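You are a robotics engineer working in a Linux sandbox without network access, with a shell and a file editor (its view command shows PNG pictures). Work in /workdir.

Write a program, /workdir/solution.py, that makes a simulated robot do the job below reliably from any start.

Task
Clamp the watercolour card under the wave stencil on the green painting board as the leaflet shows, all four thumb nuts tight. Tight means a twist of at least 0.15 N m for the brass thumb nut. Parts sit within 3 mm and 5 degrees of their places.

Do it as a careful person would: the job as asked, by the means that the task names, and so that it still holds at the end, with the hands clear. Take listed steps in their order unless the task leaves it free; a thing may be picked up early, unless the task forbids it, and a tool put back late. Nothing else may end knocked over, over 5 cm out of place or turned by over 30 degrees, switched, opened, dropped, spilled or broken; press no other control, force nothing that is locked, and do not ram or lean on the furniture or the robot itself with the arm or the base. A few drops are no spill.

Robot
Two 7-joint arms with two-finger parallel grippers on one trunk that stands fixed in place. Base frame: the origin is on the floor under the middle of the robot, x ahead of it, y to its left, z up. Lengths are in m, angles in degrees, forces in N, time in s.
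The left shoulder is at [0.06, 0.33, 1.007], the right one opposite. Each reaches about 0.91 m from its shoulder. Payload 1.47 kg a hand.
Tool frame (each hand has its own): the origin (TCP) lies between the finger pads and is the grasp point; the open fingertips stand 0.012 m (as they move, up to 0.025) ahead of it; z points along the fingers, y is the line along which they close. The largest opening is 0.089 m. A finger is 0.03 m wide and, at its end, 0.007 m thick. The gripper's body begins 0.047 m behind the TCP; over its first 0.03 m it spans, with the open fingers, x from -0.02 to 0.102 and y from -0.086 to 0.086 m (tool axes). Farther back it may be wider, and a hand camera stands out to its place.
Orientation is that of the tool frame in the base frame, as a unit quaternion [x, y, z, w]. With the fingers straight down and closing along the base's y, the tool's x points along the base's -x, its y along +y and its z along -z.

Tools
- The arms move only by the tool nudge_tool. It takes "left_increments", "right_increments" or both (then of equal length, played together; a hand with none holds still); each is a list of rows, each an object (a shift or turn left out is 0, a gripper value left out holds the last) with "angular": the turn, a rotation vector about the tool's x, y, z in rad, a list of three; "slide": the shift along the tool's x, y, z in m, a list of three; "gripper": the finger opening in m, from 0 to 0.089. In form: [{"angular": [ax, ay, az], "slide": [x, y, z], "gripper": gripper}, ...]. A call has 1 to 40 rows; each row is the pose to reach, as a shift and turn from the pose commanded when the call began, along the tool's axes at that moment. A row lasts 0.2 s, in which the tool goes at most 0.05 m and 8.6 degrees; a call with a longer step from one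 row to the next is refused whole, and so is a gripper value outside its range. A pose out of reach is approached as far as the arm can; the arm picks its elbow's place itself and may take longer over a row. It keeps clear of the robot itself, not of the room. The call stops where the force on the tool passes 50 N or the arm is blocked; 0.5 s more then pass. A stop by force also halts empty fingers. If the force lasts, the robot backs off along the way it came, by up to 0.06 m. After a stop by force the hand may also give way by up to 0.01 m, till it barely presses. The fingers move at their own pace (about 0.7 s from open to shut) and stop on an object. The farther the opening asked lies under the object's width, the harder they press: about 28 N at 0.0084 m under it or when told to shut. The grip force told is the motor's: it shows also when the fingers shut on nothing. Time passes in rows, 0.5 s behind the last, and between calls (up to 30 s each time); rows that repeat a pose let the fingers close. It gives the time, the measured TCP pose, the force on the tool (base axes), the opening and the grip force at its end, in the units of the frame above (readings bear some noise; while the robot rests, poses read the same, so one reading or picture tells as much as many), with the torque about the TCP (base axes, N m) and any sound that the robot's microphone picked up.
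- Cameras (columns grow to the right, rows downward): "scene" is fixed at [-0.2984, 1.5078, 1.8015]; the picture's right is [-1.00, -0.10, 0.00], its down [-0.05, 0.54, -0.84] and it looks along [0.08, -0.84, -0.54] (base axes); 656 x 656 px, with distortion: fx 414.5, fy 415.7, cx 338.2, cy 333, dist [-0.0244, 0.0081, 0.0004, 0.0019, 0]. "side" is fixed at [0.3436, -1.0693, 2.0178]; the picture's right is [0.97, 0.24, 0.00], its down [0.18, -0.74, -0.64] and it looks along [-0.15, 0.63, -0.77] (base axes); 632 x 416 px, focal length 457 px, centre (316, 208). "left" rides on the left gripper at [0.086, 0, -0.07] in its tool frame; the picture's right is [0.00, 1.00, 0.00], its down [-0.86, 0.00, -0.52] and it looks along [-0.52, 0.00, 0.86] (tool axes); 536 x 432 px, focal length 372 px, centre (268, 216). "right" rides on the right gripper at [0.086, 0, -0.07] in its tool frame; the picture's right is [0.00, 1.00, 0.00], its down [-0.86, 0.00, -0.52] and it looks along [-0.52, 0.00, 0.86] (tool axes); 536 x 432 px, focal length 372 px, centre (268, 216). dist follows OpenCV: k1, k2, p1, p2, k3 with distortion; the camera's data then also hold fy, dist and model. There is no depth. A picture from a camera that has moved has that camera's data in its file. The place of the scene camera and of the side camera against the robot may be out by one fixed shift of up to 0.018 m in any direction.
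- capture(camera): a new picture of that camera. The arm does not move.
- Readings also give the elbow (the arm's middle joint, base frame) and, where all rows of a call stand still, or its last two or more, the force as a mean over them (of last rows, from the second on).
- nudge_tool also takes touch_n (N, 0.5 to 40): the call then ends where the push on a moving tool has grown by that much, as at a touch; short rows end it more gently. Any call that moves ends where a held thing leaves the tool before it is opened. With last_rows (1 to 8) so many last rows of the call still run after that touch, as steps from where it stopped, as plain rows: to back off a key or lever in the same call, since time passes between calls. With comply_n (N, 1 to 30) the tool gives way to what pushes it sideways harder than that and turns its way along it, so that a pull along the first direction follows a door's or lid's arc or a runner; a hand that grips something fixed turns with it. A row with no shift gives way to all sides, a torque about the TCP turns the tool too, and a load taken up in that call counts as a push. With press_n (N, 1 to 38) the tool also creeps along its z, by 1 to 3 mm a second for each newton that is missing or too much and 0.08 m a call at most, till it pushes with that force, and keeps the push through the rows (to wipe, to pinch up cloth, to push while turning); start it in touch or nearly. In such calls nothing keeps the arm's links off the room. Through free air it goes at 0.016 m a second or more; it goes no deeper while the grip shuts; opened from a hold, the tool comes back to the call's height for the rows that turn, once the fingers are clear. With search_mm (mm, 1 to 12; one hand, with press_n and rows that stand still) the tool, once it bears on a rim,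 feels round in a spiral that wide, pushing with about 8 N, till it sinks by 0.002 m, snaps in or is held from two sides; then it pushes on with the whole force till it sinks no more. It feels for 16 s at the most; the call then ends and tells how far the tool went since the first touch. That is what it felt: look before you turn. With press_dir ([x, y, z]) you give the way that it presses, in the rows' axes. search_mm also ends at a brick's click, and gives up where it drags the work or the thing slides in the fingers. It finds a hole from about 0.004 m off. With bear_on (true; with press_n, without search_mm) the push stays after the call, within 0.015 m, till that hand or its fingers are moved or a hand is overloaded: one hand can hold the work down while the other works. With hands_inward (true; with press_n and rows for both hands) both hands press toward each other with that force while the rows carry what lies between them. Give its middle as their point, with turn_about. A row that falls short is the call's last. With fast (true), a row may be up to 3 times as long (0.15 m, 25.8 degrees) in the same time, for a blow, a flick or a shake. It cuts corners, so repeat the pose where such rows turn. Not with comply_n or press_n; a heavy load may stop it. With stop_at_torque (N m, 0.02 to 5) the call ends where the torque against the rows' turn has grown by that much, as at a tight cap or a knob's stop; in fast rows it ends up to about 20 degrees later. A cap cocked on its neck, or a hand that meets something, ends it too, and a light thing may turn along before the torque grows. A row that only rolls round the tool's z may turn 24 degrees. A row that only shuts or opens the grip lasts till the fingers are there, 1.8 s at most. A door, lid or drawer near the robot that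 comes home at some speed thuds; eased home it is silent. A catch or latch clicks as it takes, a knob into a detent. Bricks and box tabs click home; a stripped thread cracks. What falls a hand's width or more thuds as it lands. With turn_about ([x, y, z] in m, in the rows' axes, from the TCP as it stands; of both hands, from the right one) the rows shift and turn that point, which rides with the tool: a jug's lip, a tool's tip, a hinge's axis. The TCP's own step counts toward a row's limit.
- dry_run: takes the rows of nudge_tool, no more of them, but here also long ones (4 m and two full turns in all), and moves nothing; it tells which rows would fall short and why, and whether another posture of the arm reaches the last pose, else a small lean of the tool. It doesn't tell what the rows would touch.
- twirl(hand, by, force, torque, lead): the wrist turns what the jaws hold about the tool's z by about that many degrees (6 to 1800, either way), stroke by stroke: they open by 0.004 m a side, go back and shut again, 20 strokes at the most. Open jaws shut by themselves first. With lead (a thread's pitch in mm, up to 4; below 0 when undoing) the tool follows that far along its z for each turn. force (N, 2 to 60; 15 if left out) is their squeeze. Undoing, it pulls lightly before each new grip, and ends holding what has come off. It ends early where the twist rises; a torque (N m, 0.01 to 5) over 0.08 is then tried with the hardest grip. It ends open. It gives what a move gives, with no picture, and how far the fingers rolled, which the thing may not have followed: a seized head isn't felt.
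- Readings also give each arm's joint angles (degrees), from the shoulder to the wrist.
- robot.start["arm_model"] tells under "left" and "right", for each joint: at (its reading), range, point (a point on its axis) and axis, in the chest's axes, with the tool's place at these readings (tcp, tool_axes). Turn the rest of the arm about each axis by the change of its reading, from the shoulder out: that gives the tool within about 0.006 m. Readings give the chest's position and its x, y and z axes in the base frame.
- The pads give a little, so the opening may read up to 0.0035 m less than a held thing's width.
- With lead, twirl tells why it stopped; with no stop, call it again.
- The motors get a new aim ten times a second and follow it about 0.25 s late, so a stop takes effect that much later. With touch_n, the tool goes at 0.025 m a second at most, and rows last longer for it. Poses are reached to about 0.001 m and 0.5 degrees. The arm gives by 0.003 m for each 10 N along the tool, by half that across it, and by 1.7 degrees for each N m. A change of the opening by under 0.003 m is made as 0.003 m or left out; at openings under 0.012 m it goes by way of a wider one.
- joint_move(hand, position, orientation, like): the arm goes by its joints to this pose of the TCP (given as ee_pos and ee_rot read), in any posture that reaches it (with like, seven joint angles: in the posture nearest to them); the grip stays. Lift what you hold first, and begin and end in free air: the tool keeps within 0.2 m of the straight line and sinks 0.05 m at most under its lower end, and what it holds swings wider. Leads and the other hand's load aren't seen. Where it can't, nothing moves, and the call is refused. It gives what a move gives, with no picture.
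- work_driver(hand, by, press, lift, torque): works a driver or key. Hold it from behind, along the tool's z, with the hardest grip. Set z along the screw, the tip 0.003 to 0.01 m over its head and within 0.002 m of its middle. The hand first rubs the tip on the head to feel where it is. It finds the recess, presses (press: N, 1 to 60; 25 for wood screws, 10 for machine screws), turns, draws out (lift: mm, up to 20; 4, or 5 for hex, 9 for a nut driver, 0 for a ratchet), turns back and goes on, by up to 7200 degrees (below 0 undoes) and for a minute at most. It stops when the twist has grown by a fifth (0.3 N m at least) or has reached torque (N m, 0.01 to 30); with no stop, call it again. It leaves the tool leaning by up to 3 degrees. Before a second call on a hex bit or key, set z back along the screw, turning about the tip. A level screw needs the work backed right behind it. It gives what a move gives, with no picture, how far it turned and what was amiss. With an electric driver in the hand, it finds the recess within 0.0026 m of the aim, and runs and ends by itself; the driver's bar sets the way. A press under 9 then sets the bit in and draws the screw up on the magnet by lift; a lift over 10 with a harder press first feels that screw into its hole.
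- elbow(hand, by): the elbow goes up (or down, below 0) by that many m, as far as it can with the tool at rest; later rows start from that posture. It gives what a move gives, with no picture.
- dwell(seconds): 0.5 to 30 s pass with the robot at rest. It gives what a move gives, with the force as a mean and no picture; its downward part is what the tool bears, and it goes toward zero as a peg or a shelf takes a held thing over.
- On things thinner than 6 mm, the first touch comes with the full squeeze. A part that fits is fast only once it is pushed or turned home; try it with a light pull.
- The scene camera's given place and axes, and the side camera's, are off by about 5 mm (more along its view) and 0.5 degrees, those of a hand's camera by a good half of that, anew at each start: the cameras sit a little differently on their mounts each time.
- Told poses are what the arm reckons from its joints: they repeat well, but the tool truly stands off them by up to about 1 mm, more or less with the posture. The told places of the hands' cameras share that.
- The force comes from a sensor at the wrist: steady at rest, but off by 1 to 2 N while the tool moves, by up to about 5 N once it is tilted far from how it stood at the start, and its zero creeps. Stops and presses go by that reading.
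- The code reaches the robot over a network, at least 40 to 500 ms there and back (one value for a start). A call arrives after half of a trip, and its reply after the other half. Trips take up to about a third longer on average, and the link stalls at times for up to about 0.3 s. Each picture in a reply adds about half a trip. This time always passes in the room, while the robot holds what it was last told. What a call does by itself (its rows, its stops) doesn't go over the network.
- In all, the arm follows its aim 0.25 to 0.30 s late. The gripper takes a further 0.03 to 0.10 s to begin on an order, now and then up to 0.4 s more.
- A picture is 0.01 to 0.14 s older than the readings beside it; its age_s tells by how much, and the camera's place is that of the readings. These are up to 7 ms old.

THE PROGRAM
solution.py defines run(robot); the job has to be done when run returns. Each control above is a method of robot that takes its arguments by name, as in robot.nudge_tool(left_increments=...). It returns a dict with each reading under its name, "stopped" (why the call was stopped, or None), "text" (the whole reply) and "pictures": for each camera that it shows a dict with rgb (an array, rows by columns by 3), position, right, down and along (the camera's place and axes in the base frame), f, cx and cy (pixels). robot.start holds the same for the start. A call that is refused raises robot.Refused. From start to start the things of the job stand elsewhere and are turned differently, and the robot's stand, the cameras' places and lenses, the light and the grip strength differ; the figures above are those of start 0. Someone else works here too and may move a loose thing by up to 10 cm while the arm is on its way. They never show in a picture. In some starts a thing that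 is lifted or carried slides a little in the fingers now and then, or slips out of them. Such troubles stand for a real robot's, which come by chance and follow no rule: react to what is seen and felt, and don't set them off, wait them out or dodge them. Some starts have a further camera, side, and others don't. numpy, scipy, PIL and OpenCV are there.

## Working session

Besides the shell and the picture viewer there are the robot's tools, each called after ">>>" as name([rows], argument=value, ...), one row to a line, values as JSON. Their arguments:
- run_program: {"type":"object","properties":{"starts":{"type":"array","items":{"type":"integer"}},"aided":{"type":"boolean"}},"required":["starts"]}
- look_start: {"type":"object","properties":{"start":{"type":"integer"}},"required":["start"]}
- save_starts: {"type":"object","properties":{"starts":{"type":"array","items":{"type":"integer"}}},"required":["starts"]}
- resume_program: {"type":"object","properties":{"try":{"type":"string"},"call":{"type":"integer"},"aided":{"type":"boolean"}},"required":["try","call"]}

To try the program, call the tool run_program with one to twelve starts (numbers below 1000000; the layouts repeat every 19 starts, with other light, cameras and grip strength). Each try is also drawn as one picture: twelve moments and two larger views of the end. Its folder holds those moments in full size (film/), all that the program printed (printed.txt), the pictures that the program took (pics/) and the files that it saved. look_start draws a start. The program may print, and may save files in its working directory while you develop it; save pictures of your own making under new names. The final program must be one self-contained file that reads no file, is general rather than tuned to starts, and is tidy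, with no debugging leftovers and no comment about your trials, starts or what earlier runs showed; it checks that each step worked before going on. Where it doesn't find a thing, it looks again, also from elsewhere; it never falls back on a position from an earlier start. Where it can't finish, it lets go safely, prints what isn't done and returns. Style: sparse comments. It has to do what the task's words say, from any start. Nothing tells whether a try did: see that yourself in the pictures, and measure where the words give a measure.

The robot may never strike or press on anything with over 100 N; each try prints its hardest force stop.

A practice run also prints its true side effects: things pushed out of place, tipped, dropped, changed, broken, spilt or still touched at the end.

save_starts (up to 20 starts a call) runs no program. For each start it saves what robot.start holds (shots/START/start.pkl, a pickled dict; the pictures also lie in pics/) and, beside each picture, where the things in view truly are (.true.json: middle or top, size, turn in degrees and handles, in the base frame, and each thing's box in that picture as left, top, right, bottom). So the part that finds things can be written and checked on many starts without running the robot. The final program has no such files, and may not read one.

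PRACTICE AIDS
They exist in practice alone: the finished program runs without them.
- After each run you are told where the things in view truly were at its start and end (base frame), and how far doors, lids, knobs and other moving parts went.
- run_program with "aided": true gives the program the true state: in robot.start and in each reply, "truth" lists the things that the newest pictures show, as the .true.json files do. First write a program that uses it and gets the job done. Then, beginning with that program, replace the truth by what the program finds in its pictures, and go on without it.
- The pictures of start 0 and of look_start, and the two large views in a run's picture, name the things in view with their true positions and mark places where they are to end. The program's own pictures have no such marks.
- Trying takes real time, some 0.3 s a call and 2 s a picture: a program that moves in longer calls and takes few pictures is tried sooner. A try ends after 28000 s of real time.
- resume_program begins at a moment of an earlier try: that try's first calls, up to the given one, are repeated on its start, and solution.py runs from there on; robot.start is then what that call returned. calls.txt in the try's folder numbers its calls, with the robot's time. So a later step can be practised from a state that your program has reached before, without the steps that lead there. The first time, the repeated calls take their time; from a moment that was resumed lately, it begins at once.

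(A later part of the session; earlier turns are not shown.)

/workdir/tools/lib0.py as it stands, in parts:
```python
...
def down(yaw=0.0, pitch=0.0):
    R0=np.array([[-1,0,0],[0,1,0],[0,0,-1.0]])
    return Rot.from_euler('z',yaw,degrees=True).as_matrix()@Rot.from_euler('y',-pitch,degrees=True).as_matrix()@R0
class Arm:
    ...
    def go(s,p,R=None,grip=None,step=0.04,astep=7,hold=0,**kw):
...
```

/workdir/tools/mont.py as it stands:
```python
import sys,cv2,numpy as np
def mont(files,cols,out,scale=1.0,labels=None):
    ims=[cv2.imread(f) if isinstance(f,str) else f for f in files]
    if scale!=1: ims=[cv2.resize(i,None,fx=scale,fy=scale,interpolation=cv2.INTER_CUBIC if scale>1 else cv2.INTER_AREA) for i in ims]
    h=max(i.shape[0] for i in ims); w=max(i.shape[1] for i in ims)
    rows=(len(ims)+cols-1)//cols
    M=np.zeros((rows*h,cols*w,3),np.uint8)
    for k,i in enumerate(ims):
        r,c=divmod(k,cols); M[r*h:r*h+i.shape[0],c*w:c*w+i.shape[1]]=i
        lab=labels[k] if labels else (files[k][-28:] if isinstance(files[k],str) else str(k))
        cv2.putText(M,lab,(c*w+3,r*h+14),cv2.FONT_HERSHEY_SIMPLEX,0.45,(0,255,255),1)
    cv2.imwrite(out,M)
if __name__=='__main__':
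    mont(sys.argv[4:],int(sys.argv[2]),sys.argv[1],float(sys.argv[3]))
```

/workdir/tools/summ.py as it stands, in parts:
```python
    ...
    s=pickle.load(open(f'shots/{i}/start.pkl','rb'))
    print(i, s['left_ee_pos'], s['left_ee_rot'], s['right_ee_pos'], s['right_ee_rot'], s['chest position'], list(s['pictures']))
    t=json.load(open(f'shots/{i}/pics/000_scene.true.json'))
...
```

```bash
cd /workdir; cat tools/lib0.py > solution.py; cat >> solution.py <<'E'
def run(robot):
    L=Arm(robot,'left'); Rr=Arm(robot,'right')
    rep=L.go([0.60,0.1,1.05],down(0,25),hold=2)
    robot.capture(camera='left')
    for y in (0.22,0.1,-0.02):
      for z,x in ((0.97,0.80),(0.89,0.76)):
        rep=L.go([x-0.05,y,z+0.03],down(0,25))
        rep=L.go([x,y,z],down(0,25),hold=2)
        robot.capture(camera='left')
        rep=L.go([x-0.05,y,z+0.03],down(0,25))
    L.go([0.6,0,1.0],down(0,0))
    L.go([0.55,-0.02,0.85],down(0,-20),hold=2); robot.capture(camera='left')
    L.go([0.55,-0.02,0.82],down(0,20),hold=2); robot.capture(camera='left')
    L.go([0.5,0.1,0.95],down(0,0))
    L.go([0.55,0.225,0.85],down(0,0),hold=2); robot.capture(camera='left')
    L.go([0.62,0.225,0.88],down(0,20),hold=2); robot.capture(camera='left')
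    Rr.go([0.5,-0.28,0.79],down(0,0),hold=2); robot.capture(camera='right')
    Rr.go([0.5,-0.364,0.79],down(0,30),hold=2); robot.capture(camera='right')
    Rr.go([0.6,-0.22,0.80],down(0,0),hold=2); robot.capture(camera='right')
E
```

```text
(no output)
```

>>> run_program(starts=[2], aided=true)

```text
start 2: the program ran to its end; ended at 49 s after 42 calls; force stops 0; side effects: none; picture: runs/003_start2/film.png
truly, at the start (base frame, m): green painting board middle [0.544, -0.026, 0.759], turned -52.0 degrees; stiff watercolour card middle [0.694, 0.225, 0.806], turned -180.0 degrees; wave stencil middle [0.572, 0.225, 0.767], turned -90.0 degrees; clamp bar middle [0.6, -0.199, 0.753], turned -90.0 degrees; clamp bar middle [0.634, -0.245, 0.753], turned 81.0 degrees; brass thumb nut middle [0.668, -0.38, 0.747], turned -89.0 degrees; brass thumb nut middle [0.509, -0.279, 0.755], turned -146.0 degrees; brass thumb nut middle [0.511, -0.364, 0.749], turned -72.0 degrees; brass thumb nut middle [0.827, -0.263, 0.747], turned -34.0 degrees; stencil rest middle [0.6, 0.225, 0.754], turned -90.0 degrees; clamp board middle [0.6, -0.265, 0.744], turned -90.0 degrees; painting board leaflet middle [0.878, 0.104, 0.873], turned -86.0 degrees
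truly, at the end (base frame, m): green painting board middle [0.544, -0.026, 0.759], turned -52.0 degrees; stiff watercolour card middle [0.694, 0.225, 0.806], turned -180.0 degrees; wave stencil middle [0.572, 0.225, 0.767], turned -90.0 degrees; clamp bar middle [0.6, -0.199, 0.753], turned -90.0 degrees; clamp bar middle [0.634, -0.245, 0.753], turned 81.0 degrees; brass thumb nut middle [0.668, -0.38, 0.747], turned -89.0 degrees; brass thumb nut middle [0.509, -0.279, 0.755], turned -146.0 degrees; brass thumb nut middle [0.511, -0.364, 0.749], turned -72.0 degrees; brass thumb nut middle [0.827, -0.263, 0.747], turned -34.0 degrees; clamp board middle [0.6, -0.265, 0.744], turned -90.0 degrees; stencil rest middle [0.6, 0.225, 0.754], turned -90.0 degrees; large blue pan middle [0.697, -0.482, 0.748], turned -88.0 degrees; painting board leaflet middle [0.878, 0.104, 0.873], turned -86.0 degrees; large red pan middle [0.697, -0.542, 0.748], turned -94.0 degrees; large yellow pan middle [0.77, -0.602, 0.748], turned -97.0 degrees; white wax block middle [0.838, -0.58, 0.747], turned -85.0 degrees
```

```bash
cd /workdir; ls runs/003_start2/pics/*.png; python3 - <<'E'
import sys,glob,cv2
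sys.path.insert(0,'tools')
from mont import mont
f=sorted(glob.glob('runs/003_start2/pics/0*_left.png'))[1:]
ims=[cv2.imread(x)[::-1,::-1].copy() for x in f[:7]]
mont([ims[i] for i in (0,1,3,5,2,4,6)],3,'view/a.png',1.2)
f2=f[7:]+sorted(glob.glob('runs/003_start2/pics/0*_right.png'))[1:]
mont(f2,3,'view/b.png',1.2)
E
```

```text
runs/003_start2/pics/000_left.png
runs/003_start2/pics/000_right.png
runs/003_start2/pics/000_scene.png
runs/003_start2/pics/000_side.png
runs/003_start2/pics/002_left.png
runs/003_start2/pics/006_left.png
runs/003_start2/pics/010_left.png
runs/003_start2/pics/015_left.png
runs/003_start2/pics/020_left.png
runs/003_start2/pics/025_left.png
runs/003_start2/pics/030_left.png
runs/003_start2/pics/035_left.png
runs/003_start2/pics/037_left.png
runs/003_start2/pics/041_left.png
runs/003_start2/pics/043_left.png
runs/003_start2/pics/045_right.png
runs/003_start2/pics/048_right.png
runs/003_start2/pics/050_right.png
```

View /workdir/view/a.png

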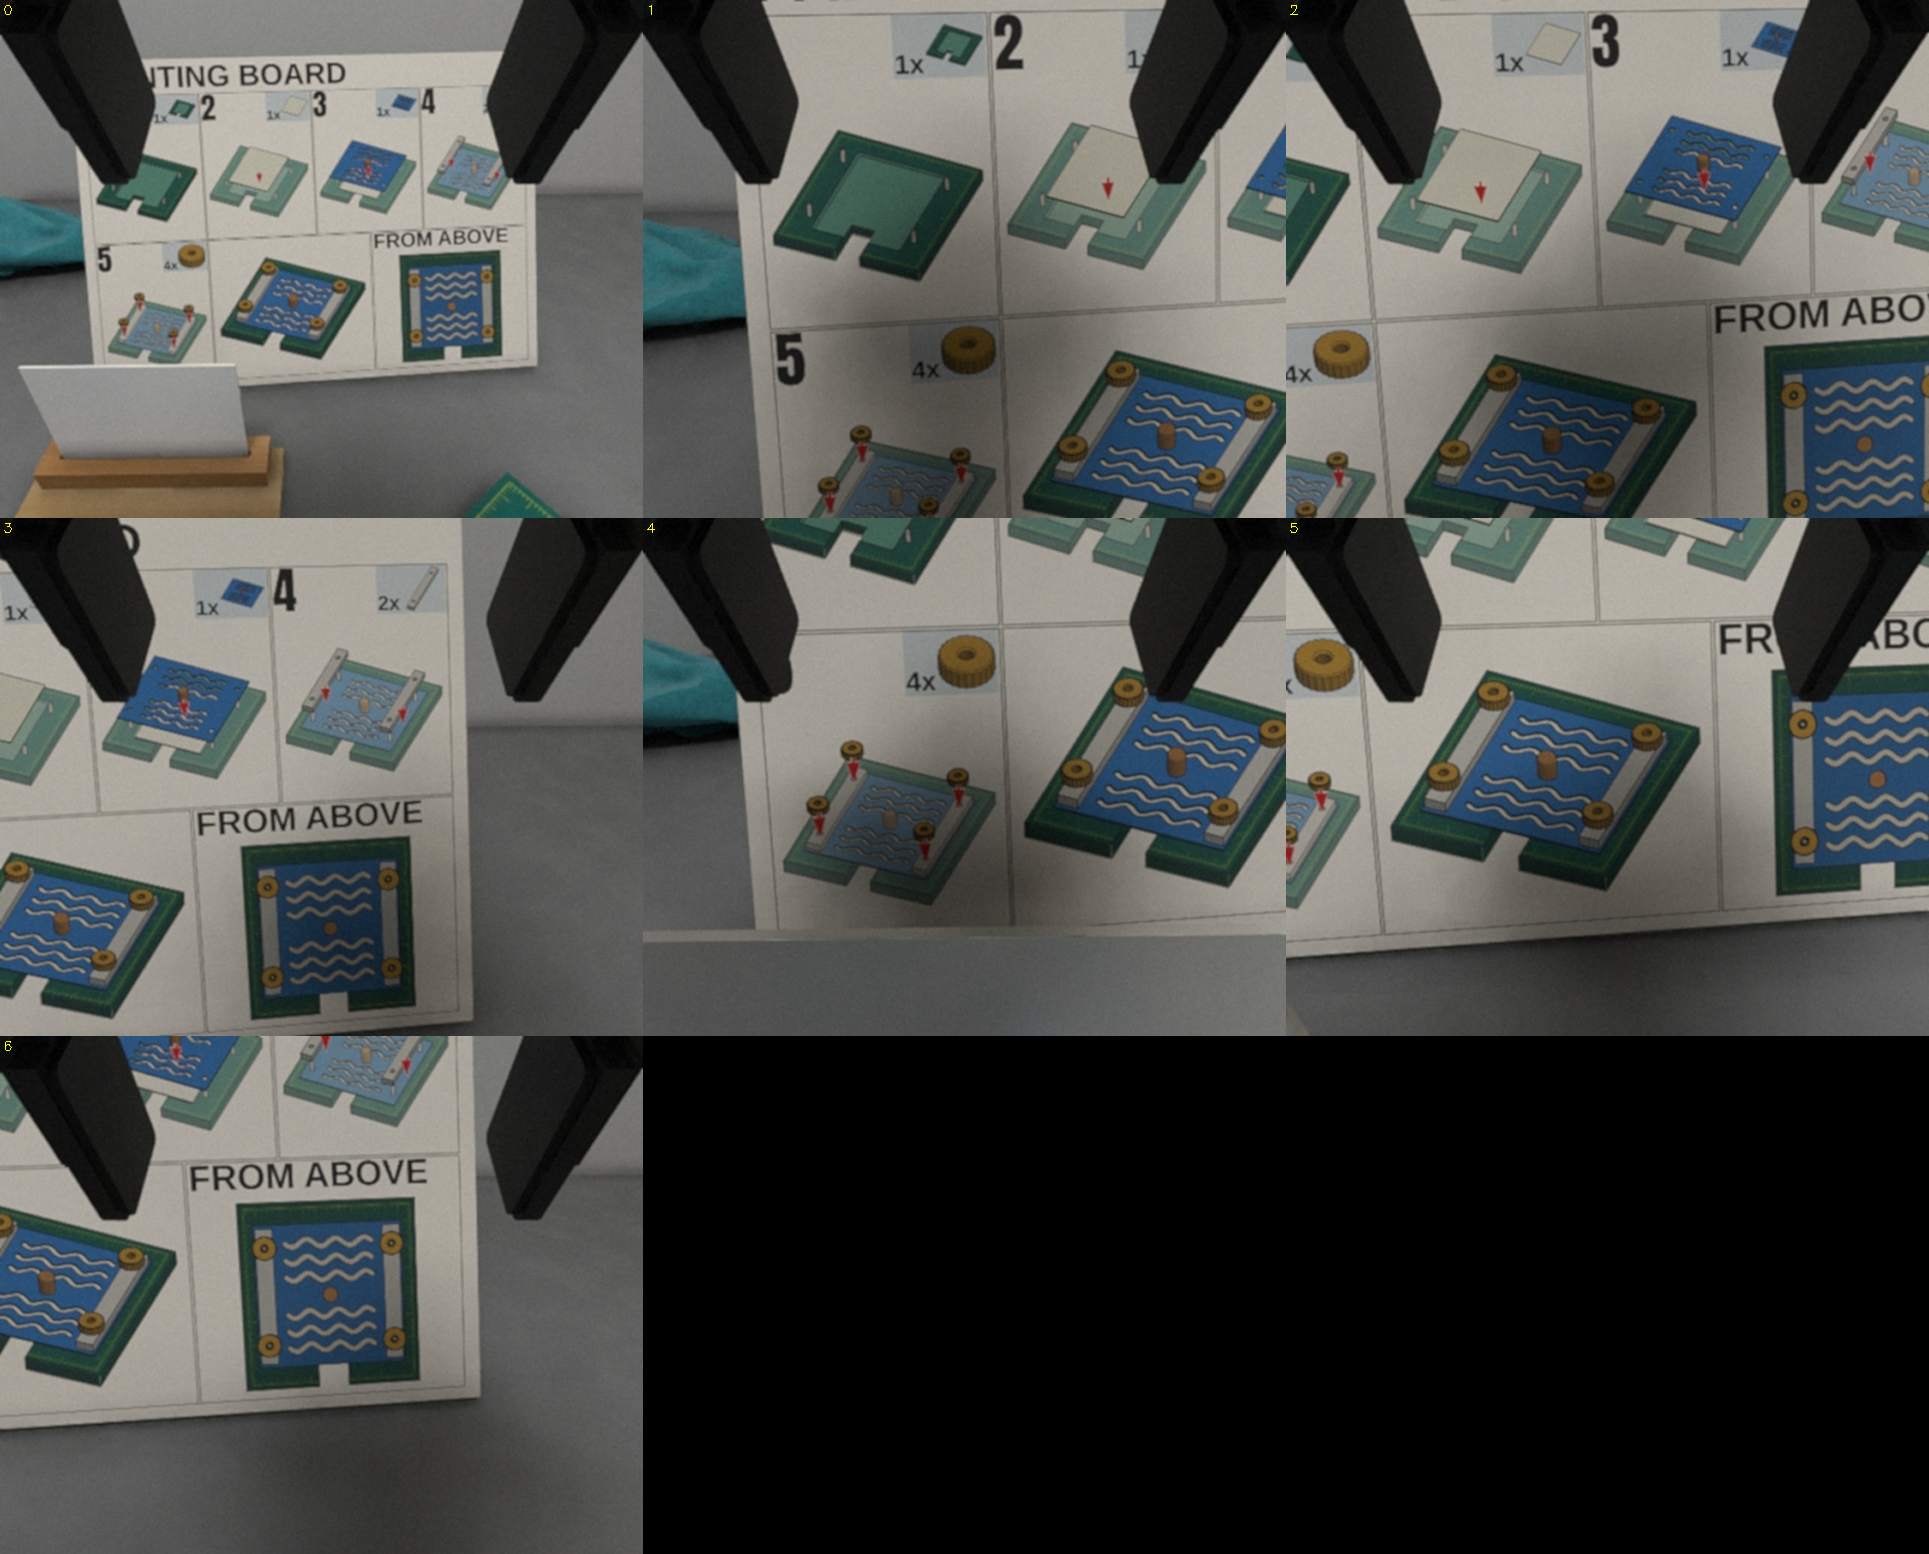

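View /workdir/view/b.png

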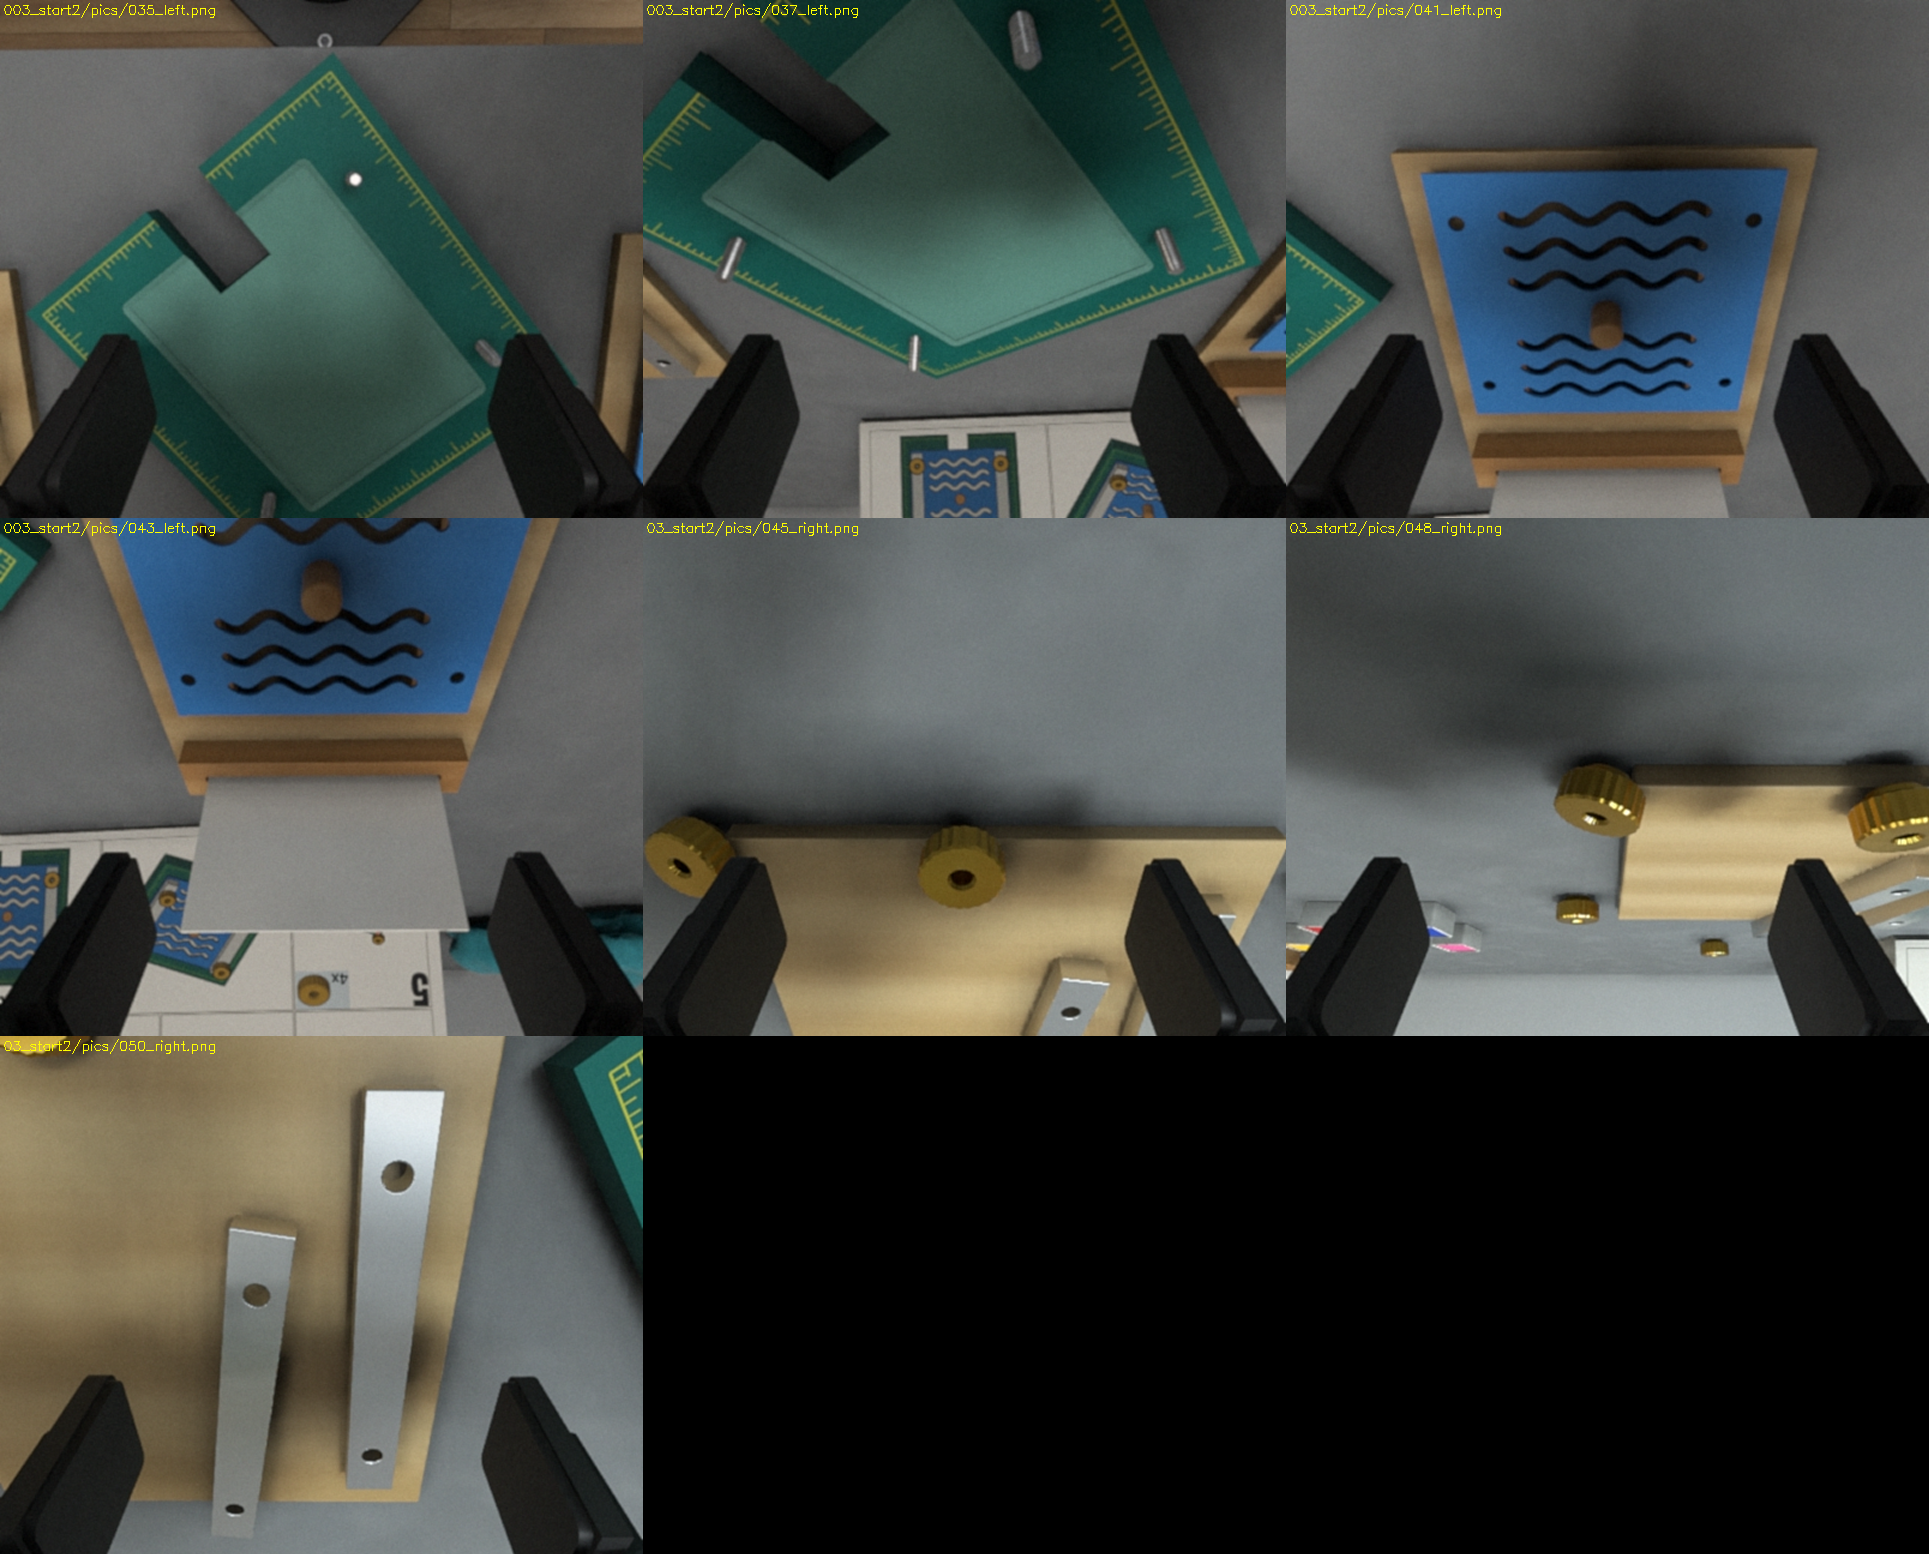

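```bash
cd /workdir; cat > tools/geo.py <<'E'
import json,cv2,numpy as np
def load(fn):
    c=json.load(open(fn.replace('.png','.json')))
    c={k:(np.array(v) if isinstance(v,list) else v) for k,v in c.items()}
    c['rgb']=cv2.imread(fn)[...,::-1].copy()
    return c
def proj(c,P):
    d=np.asarray(P)-c['position']
    z=d@c['along']
    return np.stack([c['cx']+c['f']*(d@c['right'])/z,c['cy']+c.get('fy',c['f'])*(d@c['down'])/z],-1)
def ortho(c,ctr,yaw,half,res):
    n=int(round(2*half/res))
    g=(np.arange(n)+.5)*res-half
    a=np.radians(yaw); ex=np.array([np.cos(a),np.sin(a),0]); ey=np.array([-np.sin(a),np.cos(a),0])
    P=np.array(ctr)+g[None,:,None]*ex-g[:,None,None]*ey
    uv=proj(c,P).astype(np.float32)-0.5
    return cv2.remap(c['rgb'],uv[...,0],uv[...,1],cv2.INTER_CUBIC)
def grid(im,half,res,step=0.01):
    im=im.copy(); n=im.shape[0]
    for k in range(-int(half/step),int(half/step)+1):
        x=int(round((k*step+half)/res))
        cv2.line(im,(x,0),(x,8),(255,255,0),1); cv2.line(im,(0,x),(8,x),(255,255,0),1)
    return im
E
python3 - <<'E'
import sys; sys.path.insert(0,'tools')
from geo import *
from mont import mont
d='runs/003_start2/pics/'
ims=[]
ims.append(ortho(load(d+'035_left.png'),[0.544,-0.026,0.756],-52,0.11,0.00025))
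ims.append(ortho(load(d+'041_left.png'),[0.572,0.225,0.758],-90,0.11,0.00025))
ims.append(ortho(load(d+'050_right.png'),[0.6,-0.199,0.758],-90,0.11,0.00025))
ims.append(ortho(load('shots/4/pics/000_left.png'),[0.572,0.101,0.756],94,0.11,0.00025))
mont([grid(i,0.11,0.00025)[...,::-1] for i in ims],2,'view/a.png')
E
```

```text
(no output)
```

View /workdir/view/a.png

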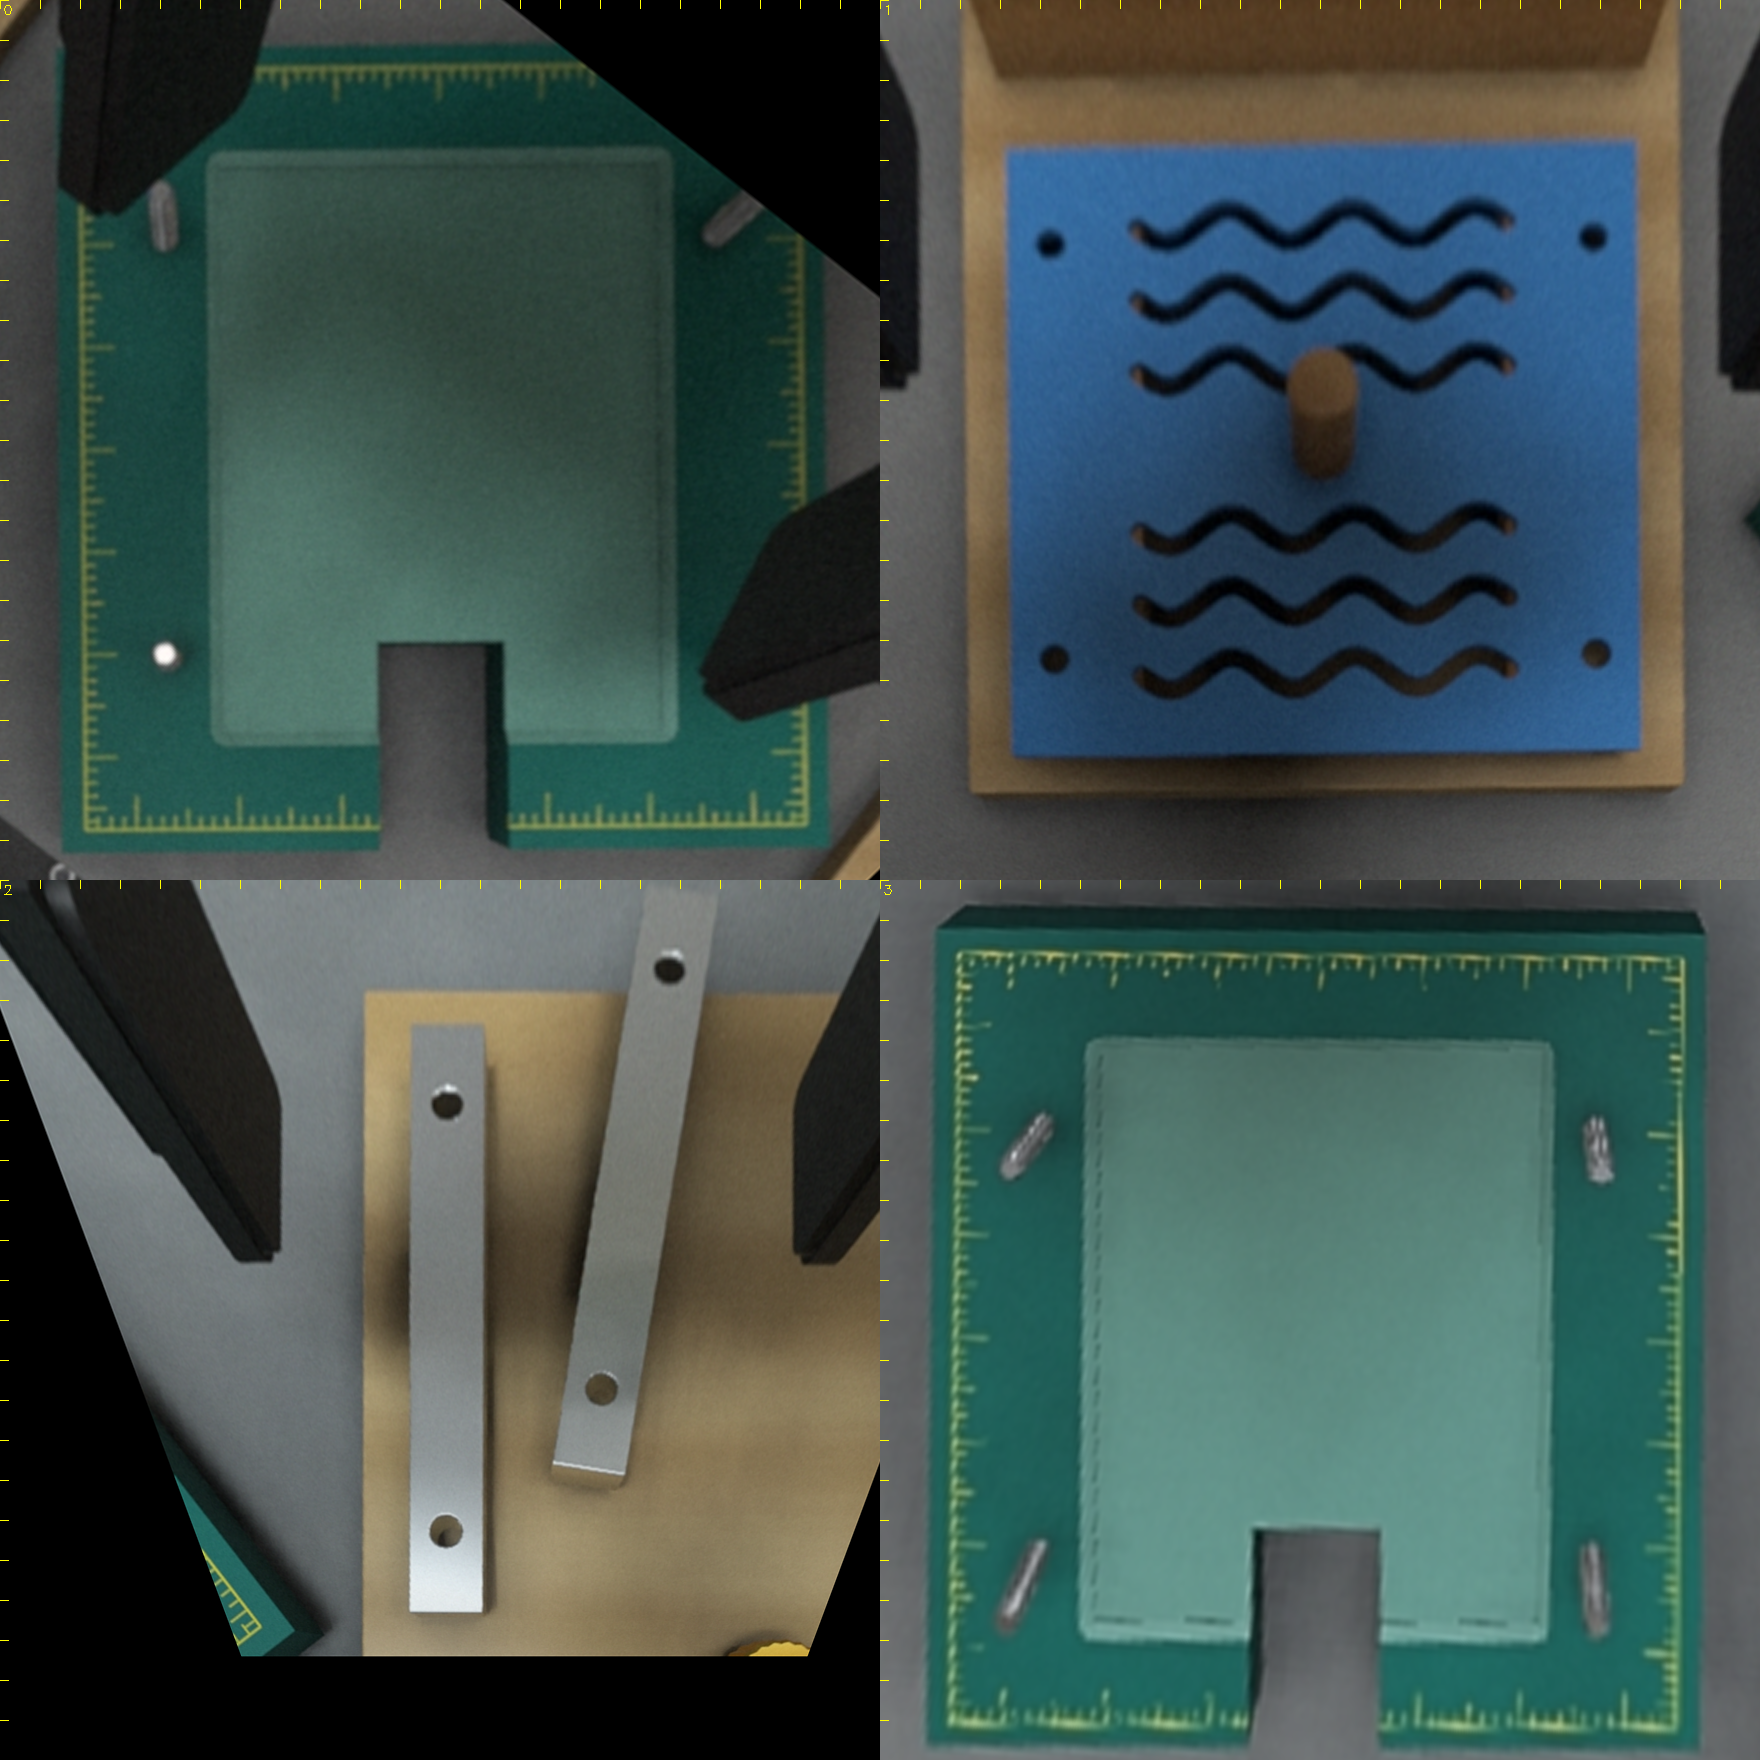

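View /workdir/runs/003_start2/film.png

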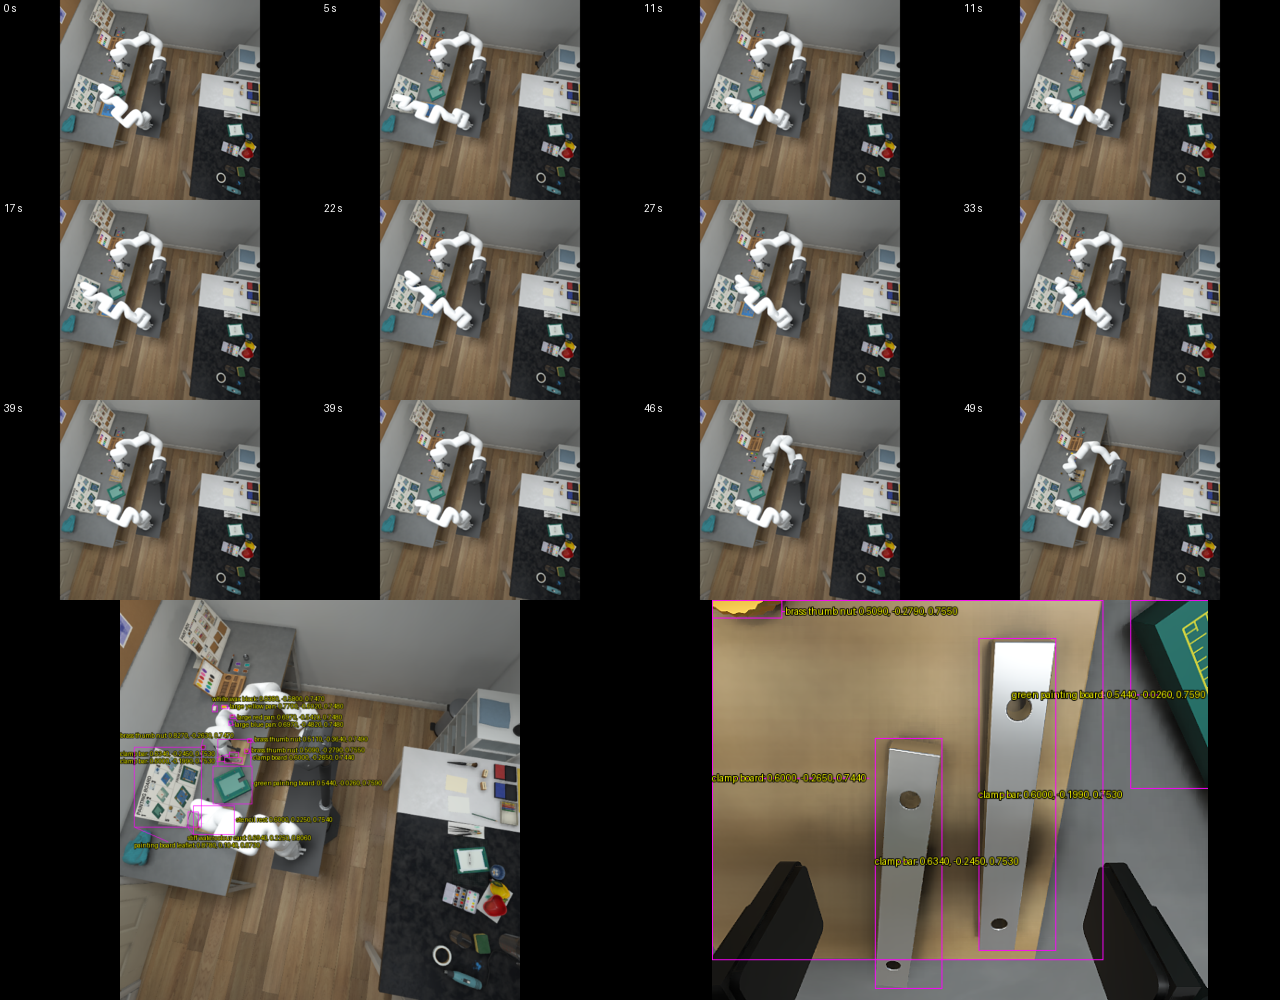

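```bash
cd /workdir; python3 - <<'E'
import pickle,json,numpy as np
for i in range(19):
    s=pickle.load(open(f'shots/{i}/start.pkl','rb'))
    t=json.load(open(f'shots/{i}/pics/000_scene.true.json'))['things']
    b=t[0]; a=np.radians(b['yaw']); R=np.array([[np.cos(a),-np.sin(a)],[np.sin(a),np.cos(a)]])
    st=np.array([[sx*.068,sy*.052] for sx in(-1,1) for sy in(-1,1)])@R.T+b['centre'][:2]
    dl=np.linalg.norm(st-[.06,.33],axis=1); dr=np.linalg.norm(st-[.06,-.33],axis=1)
    nuts=[np.hypot(x['centre'][0]-.06,x['centre'][1]+.33) for x in t if 'nut' in x['name']]
    p=s['pictures']
    print(i,'L',dl.round(2),'R',dr.round(2),'best',np.minimum(dl,dr).max().round(3),'nut',np.round(nuts,2),[(c,p[c]['rgb'].shape[:2],p[c]['f'],'dist' in p[c]) for c in ('left','right')], s['left_joint angles'][-1], s['right_joint angles'])
for i in range(19):
  seen={}
  for c in ('scene','left','right','side'):
    for x in json.load(open(f'shots/{i}/pics/000_{c}.true.json'))['things']:
        if 'leaflet' in x['name']: seen[x['name']]=(x['centre'],x['yaw'])
  print(i,seen)
E
python3 tools/mont.py view/a.png 3 1 $(for i in 1 5 7 11 17 18; do echo shots/$i/pics/000_scene.png; done)
```

```text
0 L [0.58 0.68 0.65 0.73] R [0.69 0.77 0.61 0.7 ] best 0.703 nut [0.54 0.45 0.59 0.65] [('left', (432, 536), 372.1, False), ('right', (432, 536), 372.1, False)] -150.4 [-29.3, -14.9, -17.7, 127.3, -4.9, 67.0, 135.5]
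1 L [0.68 0.6  0.77 0.7 ] R [0.54 0.57 0.67 0.7 ] best 0.7 nut [0.43 0.46 0.52 0.72] [('left', (432, 536), 372.1, False), ('right', (432, 536), 372.1, False)] -140.7 [72.1, -47.2, -39.3, 124.7, -27.8, 94.7, -139.3]
2 L [0.52 0.55 0.66 0.68] R [0.52 0.62 0.53 0.63] best 0.633 nut [0.61 0.45 0.45 0.77] [('left', (432, 536), 372.1, False), ('right', (432, 536), 372.1, False)] -148.9 [76.9, -38.1, -43.6, 122.2, -25.3, 87.6, -138.9]
3 L [0.6  0.58 0.73 0.72] R [0.66 0.74 0.76 0.83] best 0.735 nut [0.65 0.48 0.53 0.72] [('left', (432, 536), 372.1, False), ('right', (432, 536), 372.1, False)] -138.5 [80.9, -30.6, -46.5, 117.8, -21.8, 84.8, -139.2]
4 L [0.64 0.55 0.58 0.48] R [0.68 0.59 0.75 0.67] best 0.64 nut [0.62 0.57 0.58 0.66] [('left', (432, 536), 372.1, False), ('right', (432, 536), 372.1, False)] -151.3 [88.8, -37.0, -61.1, 127.5, -33.0, 75.2, -137.1]
5 L [0.68 0.77 0.73 0.82] R [0.7  0.78 0.62 0.71] best 0.775 nut [0.54 0.58 0.6  0.69] [('left', (432, 536), 372.1, False), ('right', (432, 536), 372.1, False)] -139.0 [70.7, -21.6, -55.9, 119.7, -18.5, 73.6, -157.9]
6 L [0.53 0.62 0.6  0.68] R [0.65 0.73 0.57 0.66] best 0.656 nut [0.44 0.62 0.59 0.72] [('left', (432, 536), 372.1, False), ('right', (432, 536), 372.1, False)] -154.7 [78.1, -36.1, -45.9, 125.0, -25.4, 82.7, -138.3]
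7 L [0.79 0.79 0.65 0.65] R [0.78 0.7  0.7  0.61] best 0.778 nut [0.6  0.65 0.53 0.76] [('left', (432, 536), 372.1, False), ('right', (432, 536), 372.1, False)] -141.8 [71.8, -36.4, -59.9, 126.0, -31.9, 76.5, -154.2]
8 L [0.57 0.61 0.44 0.5 ] R [0.68 0.61 0.59 0.51] best 0.613 nut [0.46 0.54 0.45 0.73] [('left', (432, 536), 372.1, False), ('right', (432, 536), 372.1, False)] -150.0 [94.4, -38.3, -65.8, 121.7, -35.1, 78.8, -137.8]
9 L [0.52 0.62 0.54 0.64] R [0.64 0.69 0.52 0.57] best 0.625 nut [0.48 0.57 0.44 0.72] [('left', (432, 536), 372.1, False), ('right', (432, 536), 372.1, False)] -138.9 [74.1, -41.8, -42.5, 126.2, -26.8, 87.5, -139.2]
10 L [0.71 0.67 0.6  0.54] R [0.71 0.61 0.71 0.61] best 0.712 nut [0.44 0.59 0.61 0.79] [('left', (432, 536), 372.1, False), ('right', (432, 536), 372.1, False)] -149.0 [75.6, -40.9, -41.6, 121.0, -25.8, 91.7, -139.2]
11 L [0.7  0.6  0.65 0.55] R [0.75 0.66 0.82 0.75] best 0.696 nut [0.51 0.61 0.53 0.74] [('left', (432, 536), 372.1, False), ('right', (432, 536), 372.1, False)] -150.9 [83.4, -18.6, -52.1, 123.1, -15.5, 69.3, -141.6]
12 L [0.57 0.67 0.65 0.74] R [0.67 0.76 0.61 0.71] best 0.707 nut [0.58 0.56 0.45 0.7 ] [('left', (432, 536), 372.1, False), ('right', (432, 536), 372.1, False)] -150.3 [79.2, -34.2, -46.2, 122.8, -24.2, 82.9, -138.5]
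13 L [0.49 0.57 0.6  0.66] R [0.55 0.65 0.5  0.6 ] best 0.603 nut [0.58 0.5  0.58 0.65] [('left', (432, 536), 372.1, False), ('right', (432, 536), 372.1, False)] -139.7 [76.1, -38.6, -43.7, 124.1, -25.7, 86.1, -139.0]
14 L [0.59 0.69 0.64 0.74] R [0.7  0.78 0.62 0.7 ] best 0.703 nut [0.53 0.57 0.56 0.63] [('left', (432, 536), 372.1, False), ('right', (432, 536), 372.1, False)] -152.8 [76.2, -38.1, -43.5, 123.3, -25.4, 86.6, -139.1]
15 L [0.59 0.68 0.66 0.75] R [0.68 0.77 0.62 0.71] best 0.713 nut [0.57 0.62 0.59 0.7 ] [('left', (432, 536), 372.1, False), ('right', (432, 536), 372.1, False)] -151.2 [76.3, -11.3, -59.5, 118.7, -10.6, 67.4, -158.6]
16 L [0.55 0.48 0.65 0.59] R [0.51 0.57 0.63 0.68] best 0.634 nut [0.45 0.56 0.44 0.69] [('left', (432, 536), 372.1, False), ('right', (432, 536), 372.1, False)] -138.6 [89.1, -44.6, -58.7, 125.7, -37.2, 83.2, -135.2]
17 L [0.72 0.64 0.67 0.57] R [0.75 0.66 0.82 0.73] best 0.724 nut [0.52 0.62 0.46 0.71] [('left', (432, 536), 372.1, False), ('right', (432, 536), 372.1, False)] -155.3 [-54.2, -15.3, 7.9, 122.3, 2.1, 72.9, 132.8]
18 L [0.61 0.71 0.67 0.76] R [0.66 0.74 0.58 0.68] best 0.705 nut [0.57 0.55 0.46 0.7 ] [('left', (432, 536), 372.1, False), ('right', (432, 536), 372.1, False)] -146.4 [67.4, -37.8, -51.1, 129.1, -29.2, 78.5, -150.8]
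0 {}
1 {}
2 {'painting board leaflet': ([0.878, 0.104, 0.873], -86.0)}
3 {}
4 {}
5 {}
6 {}
7 {}
8 {}
9 {}
10 {}
11 {}
12 {}
13 {}
14 {}
15 {}
16 {}
17 {}
18 {}
```

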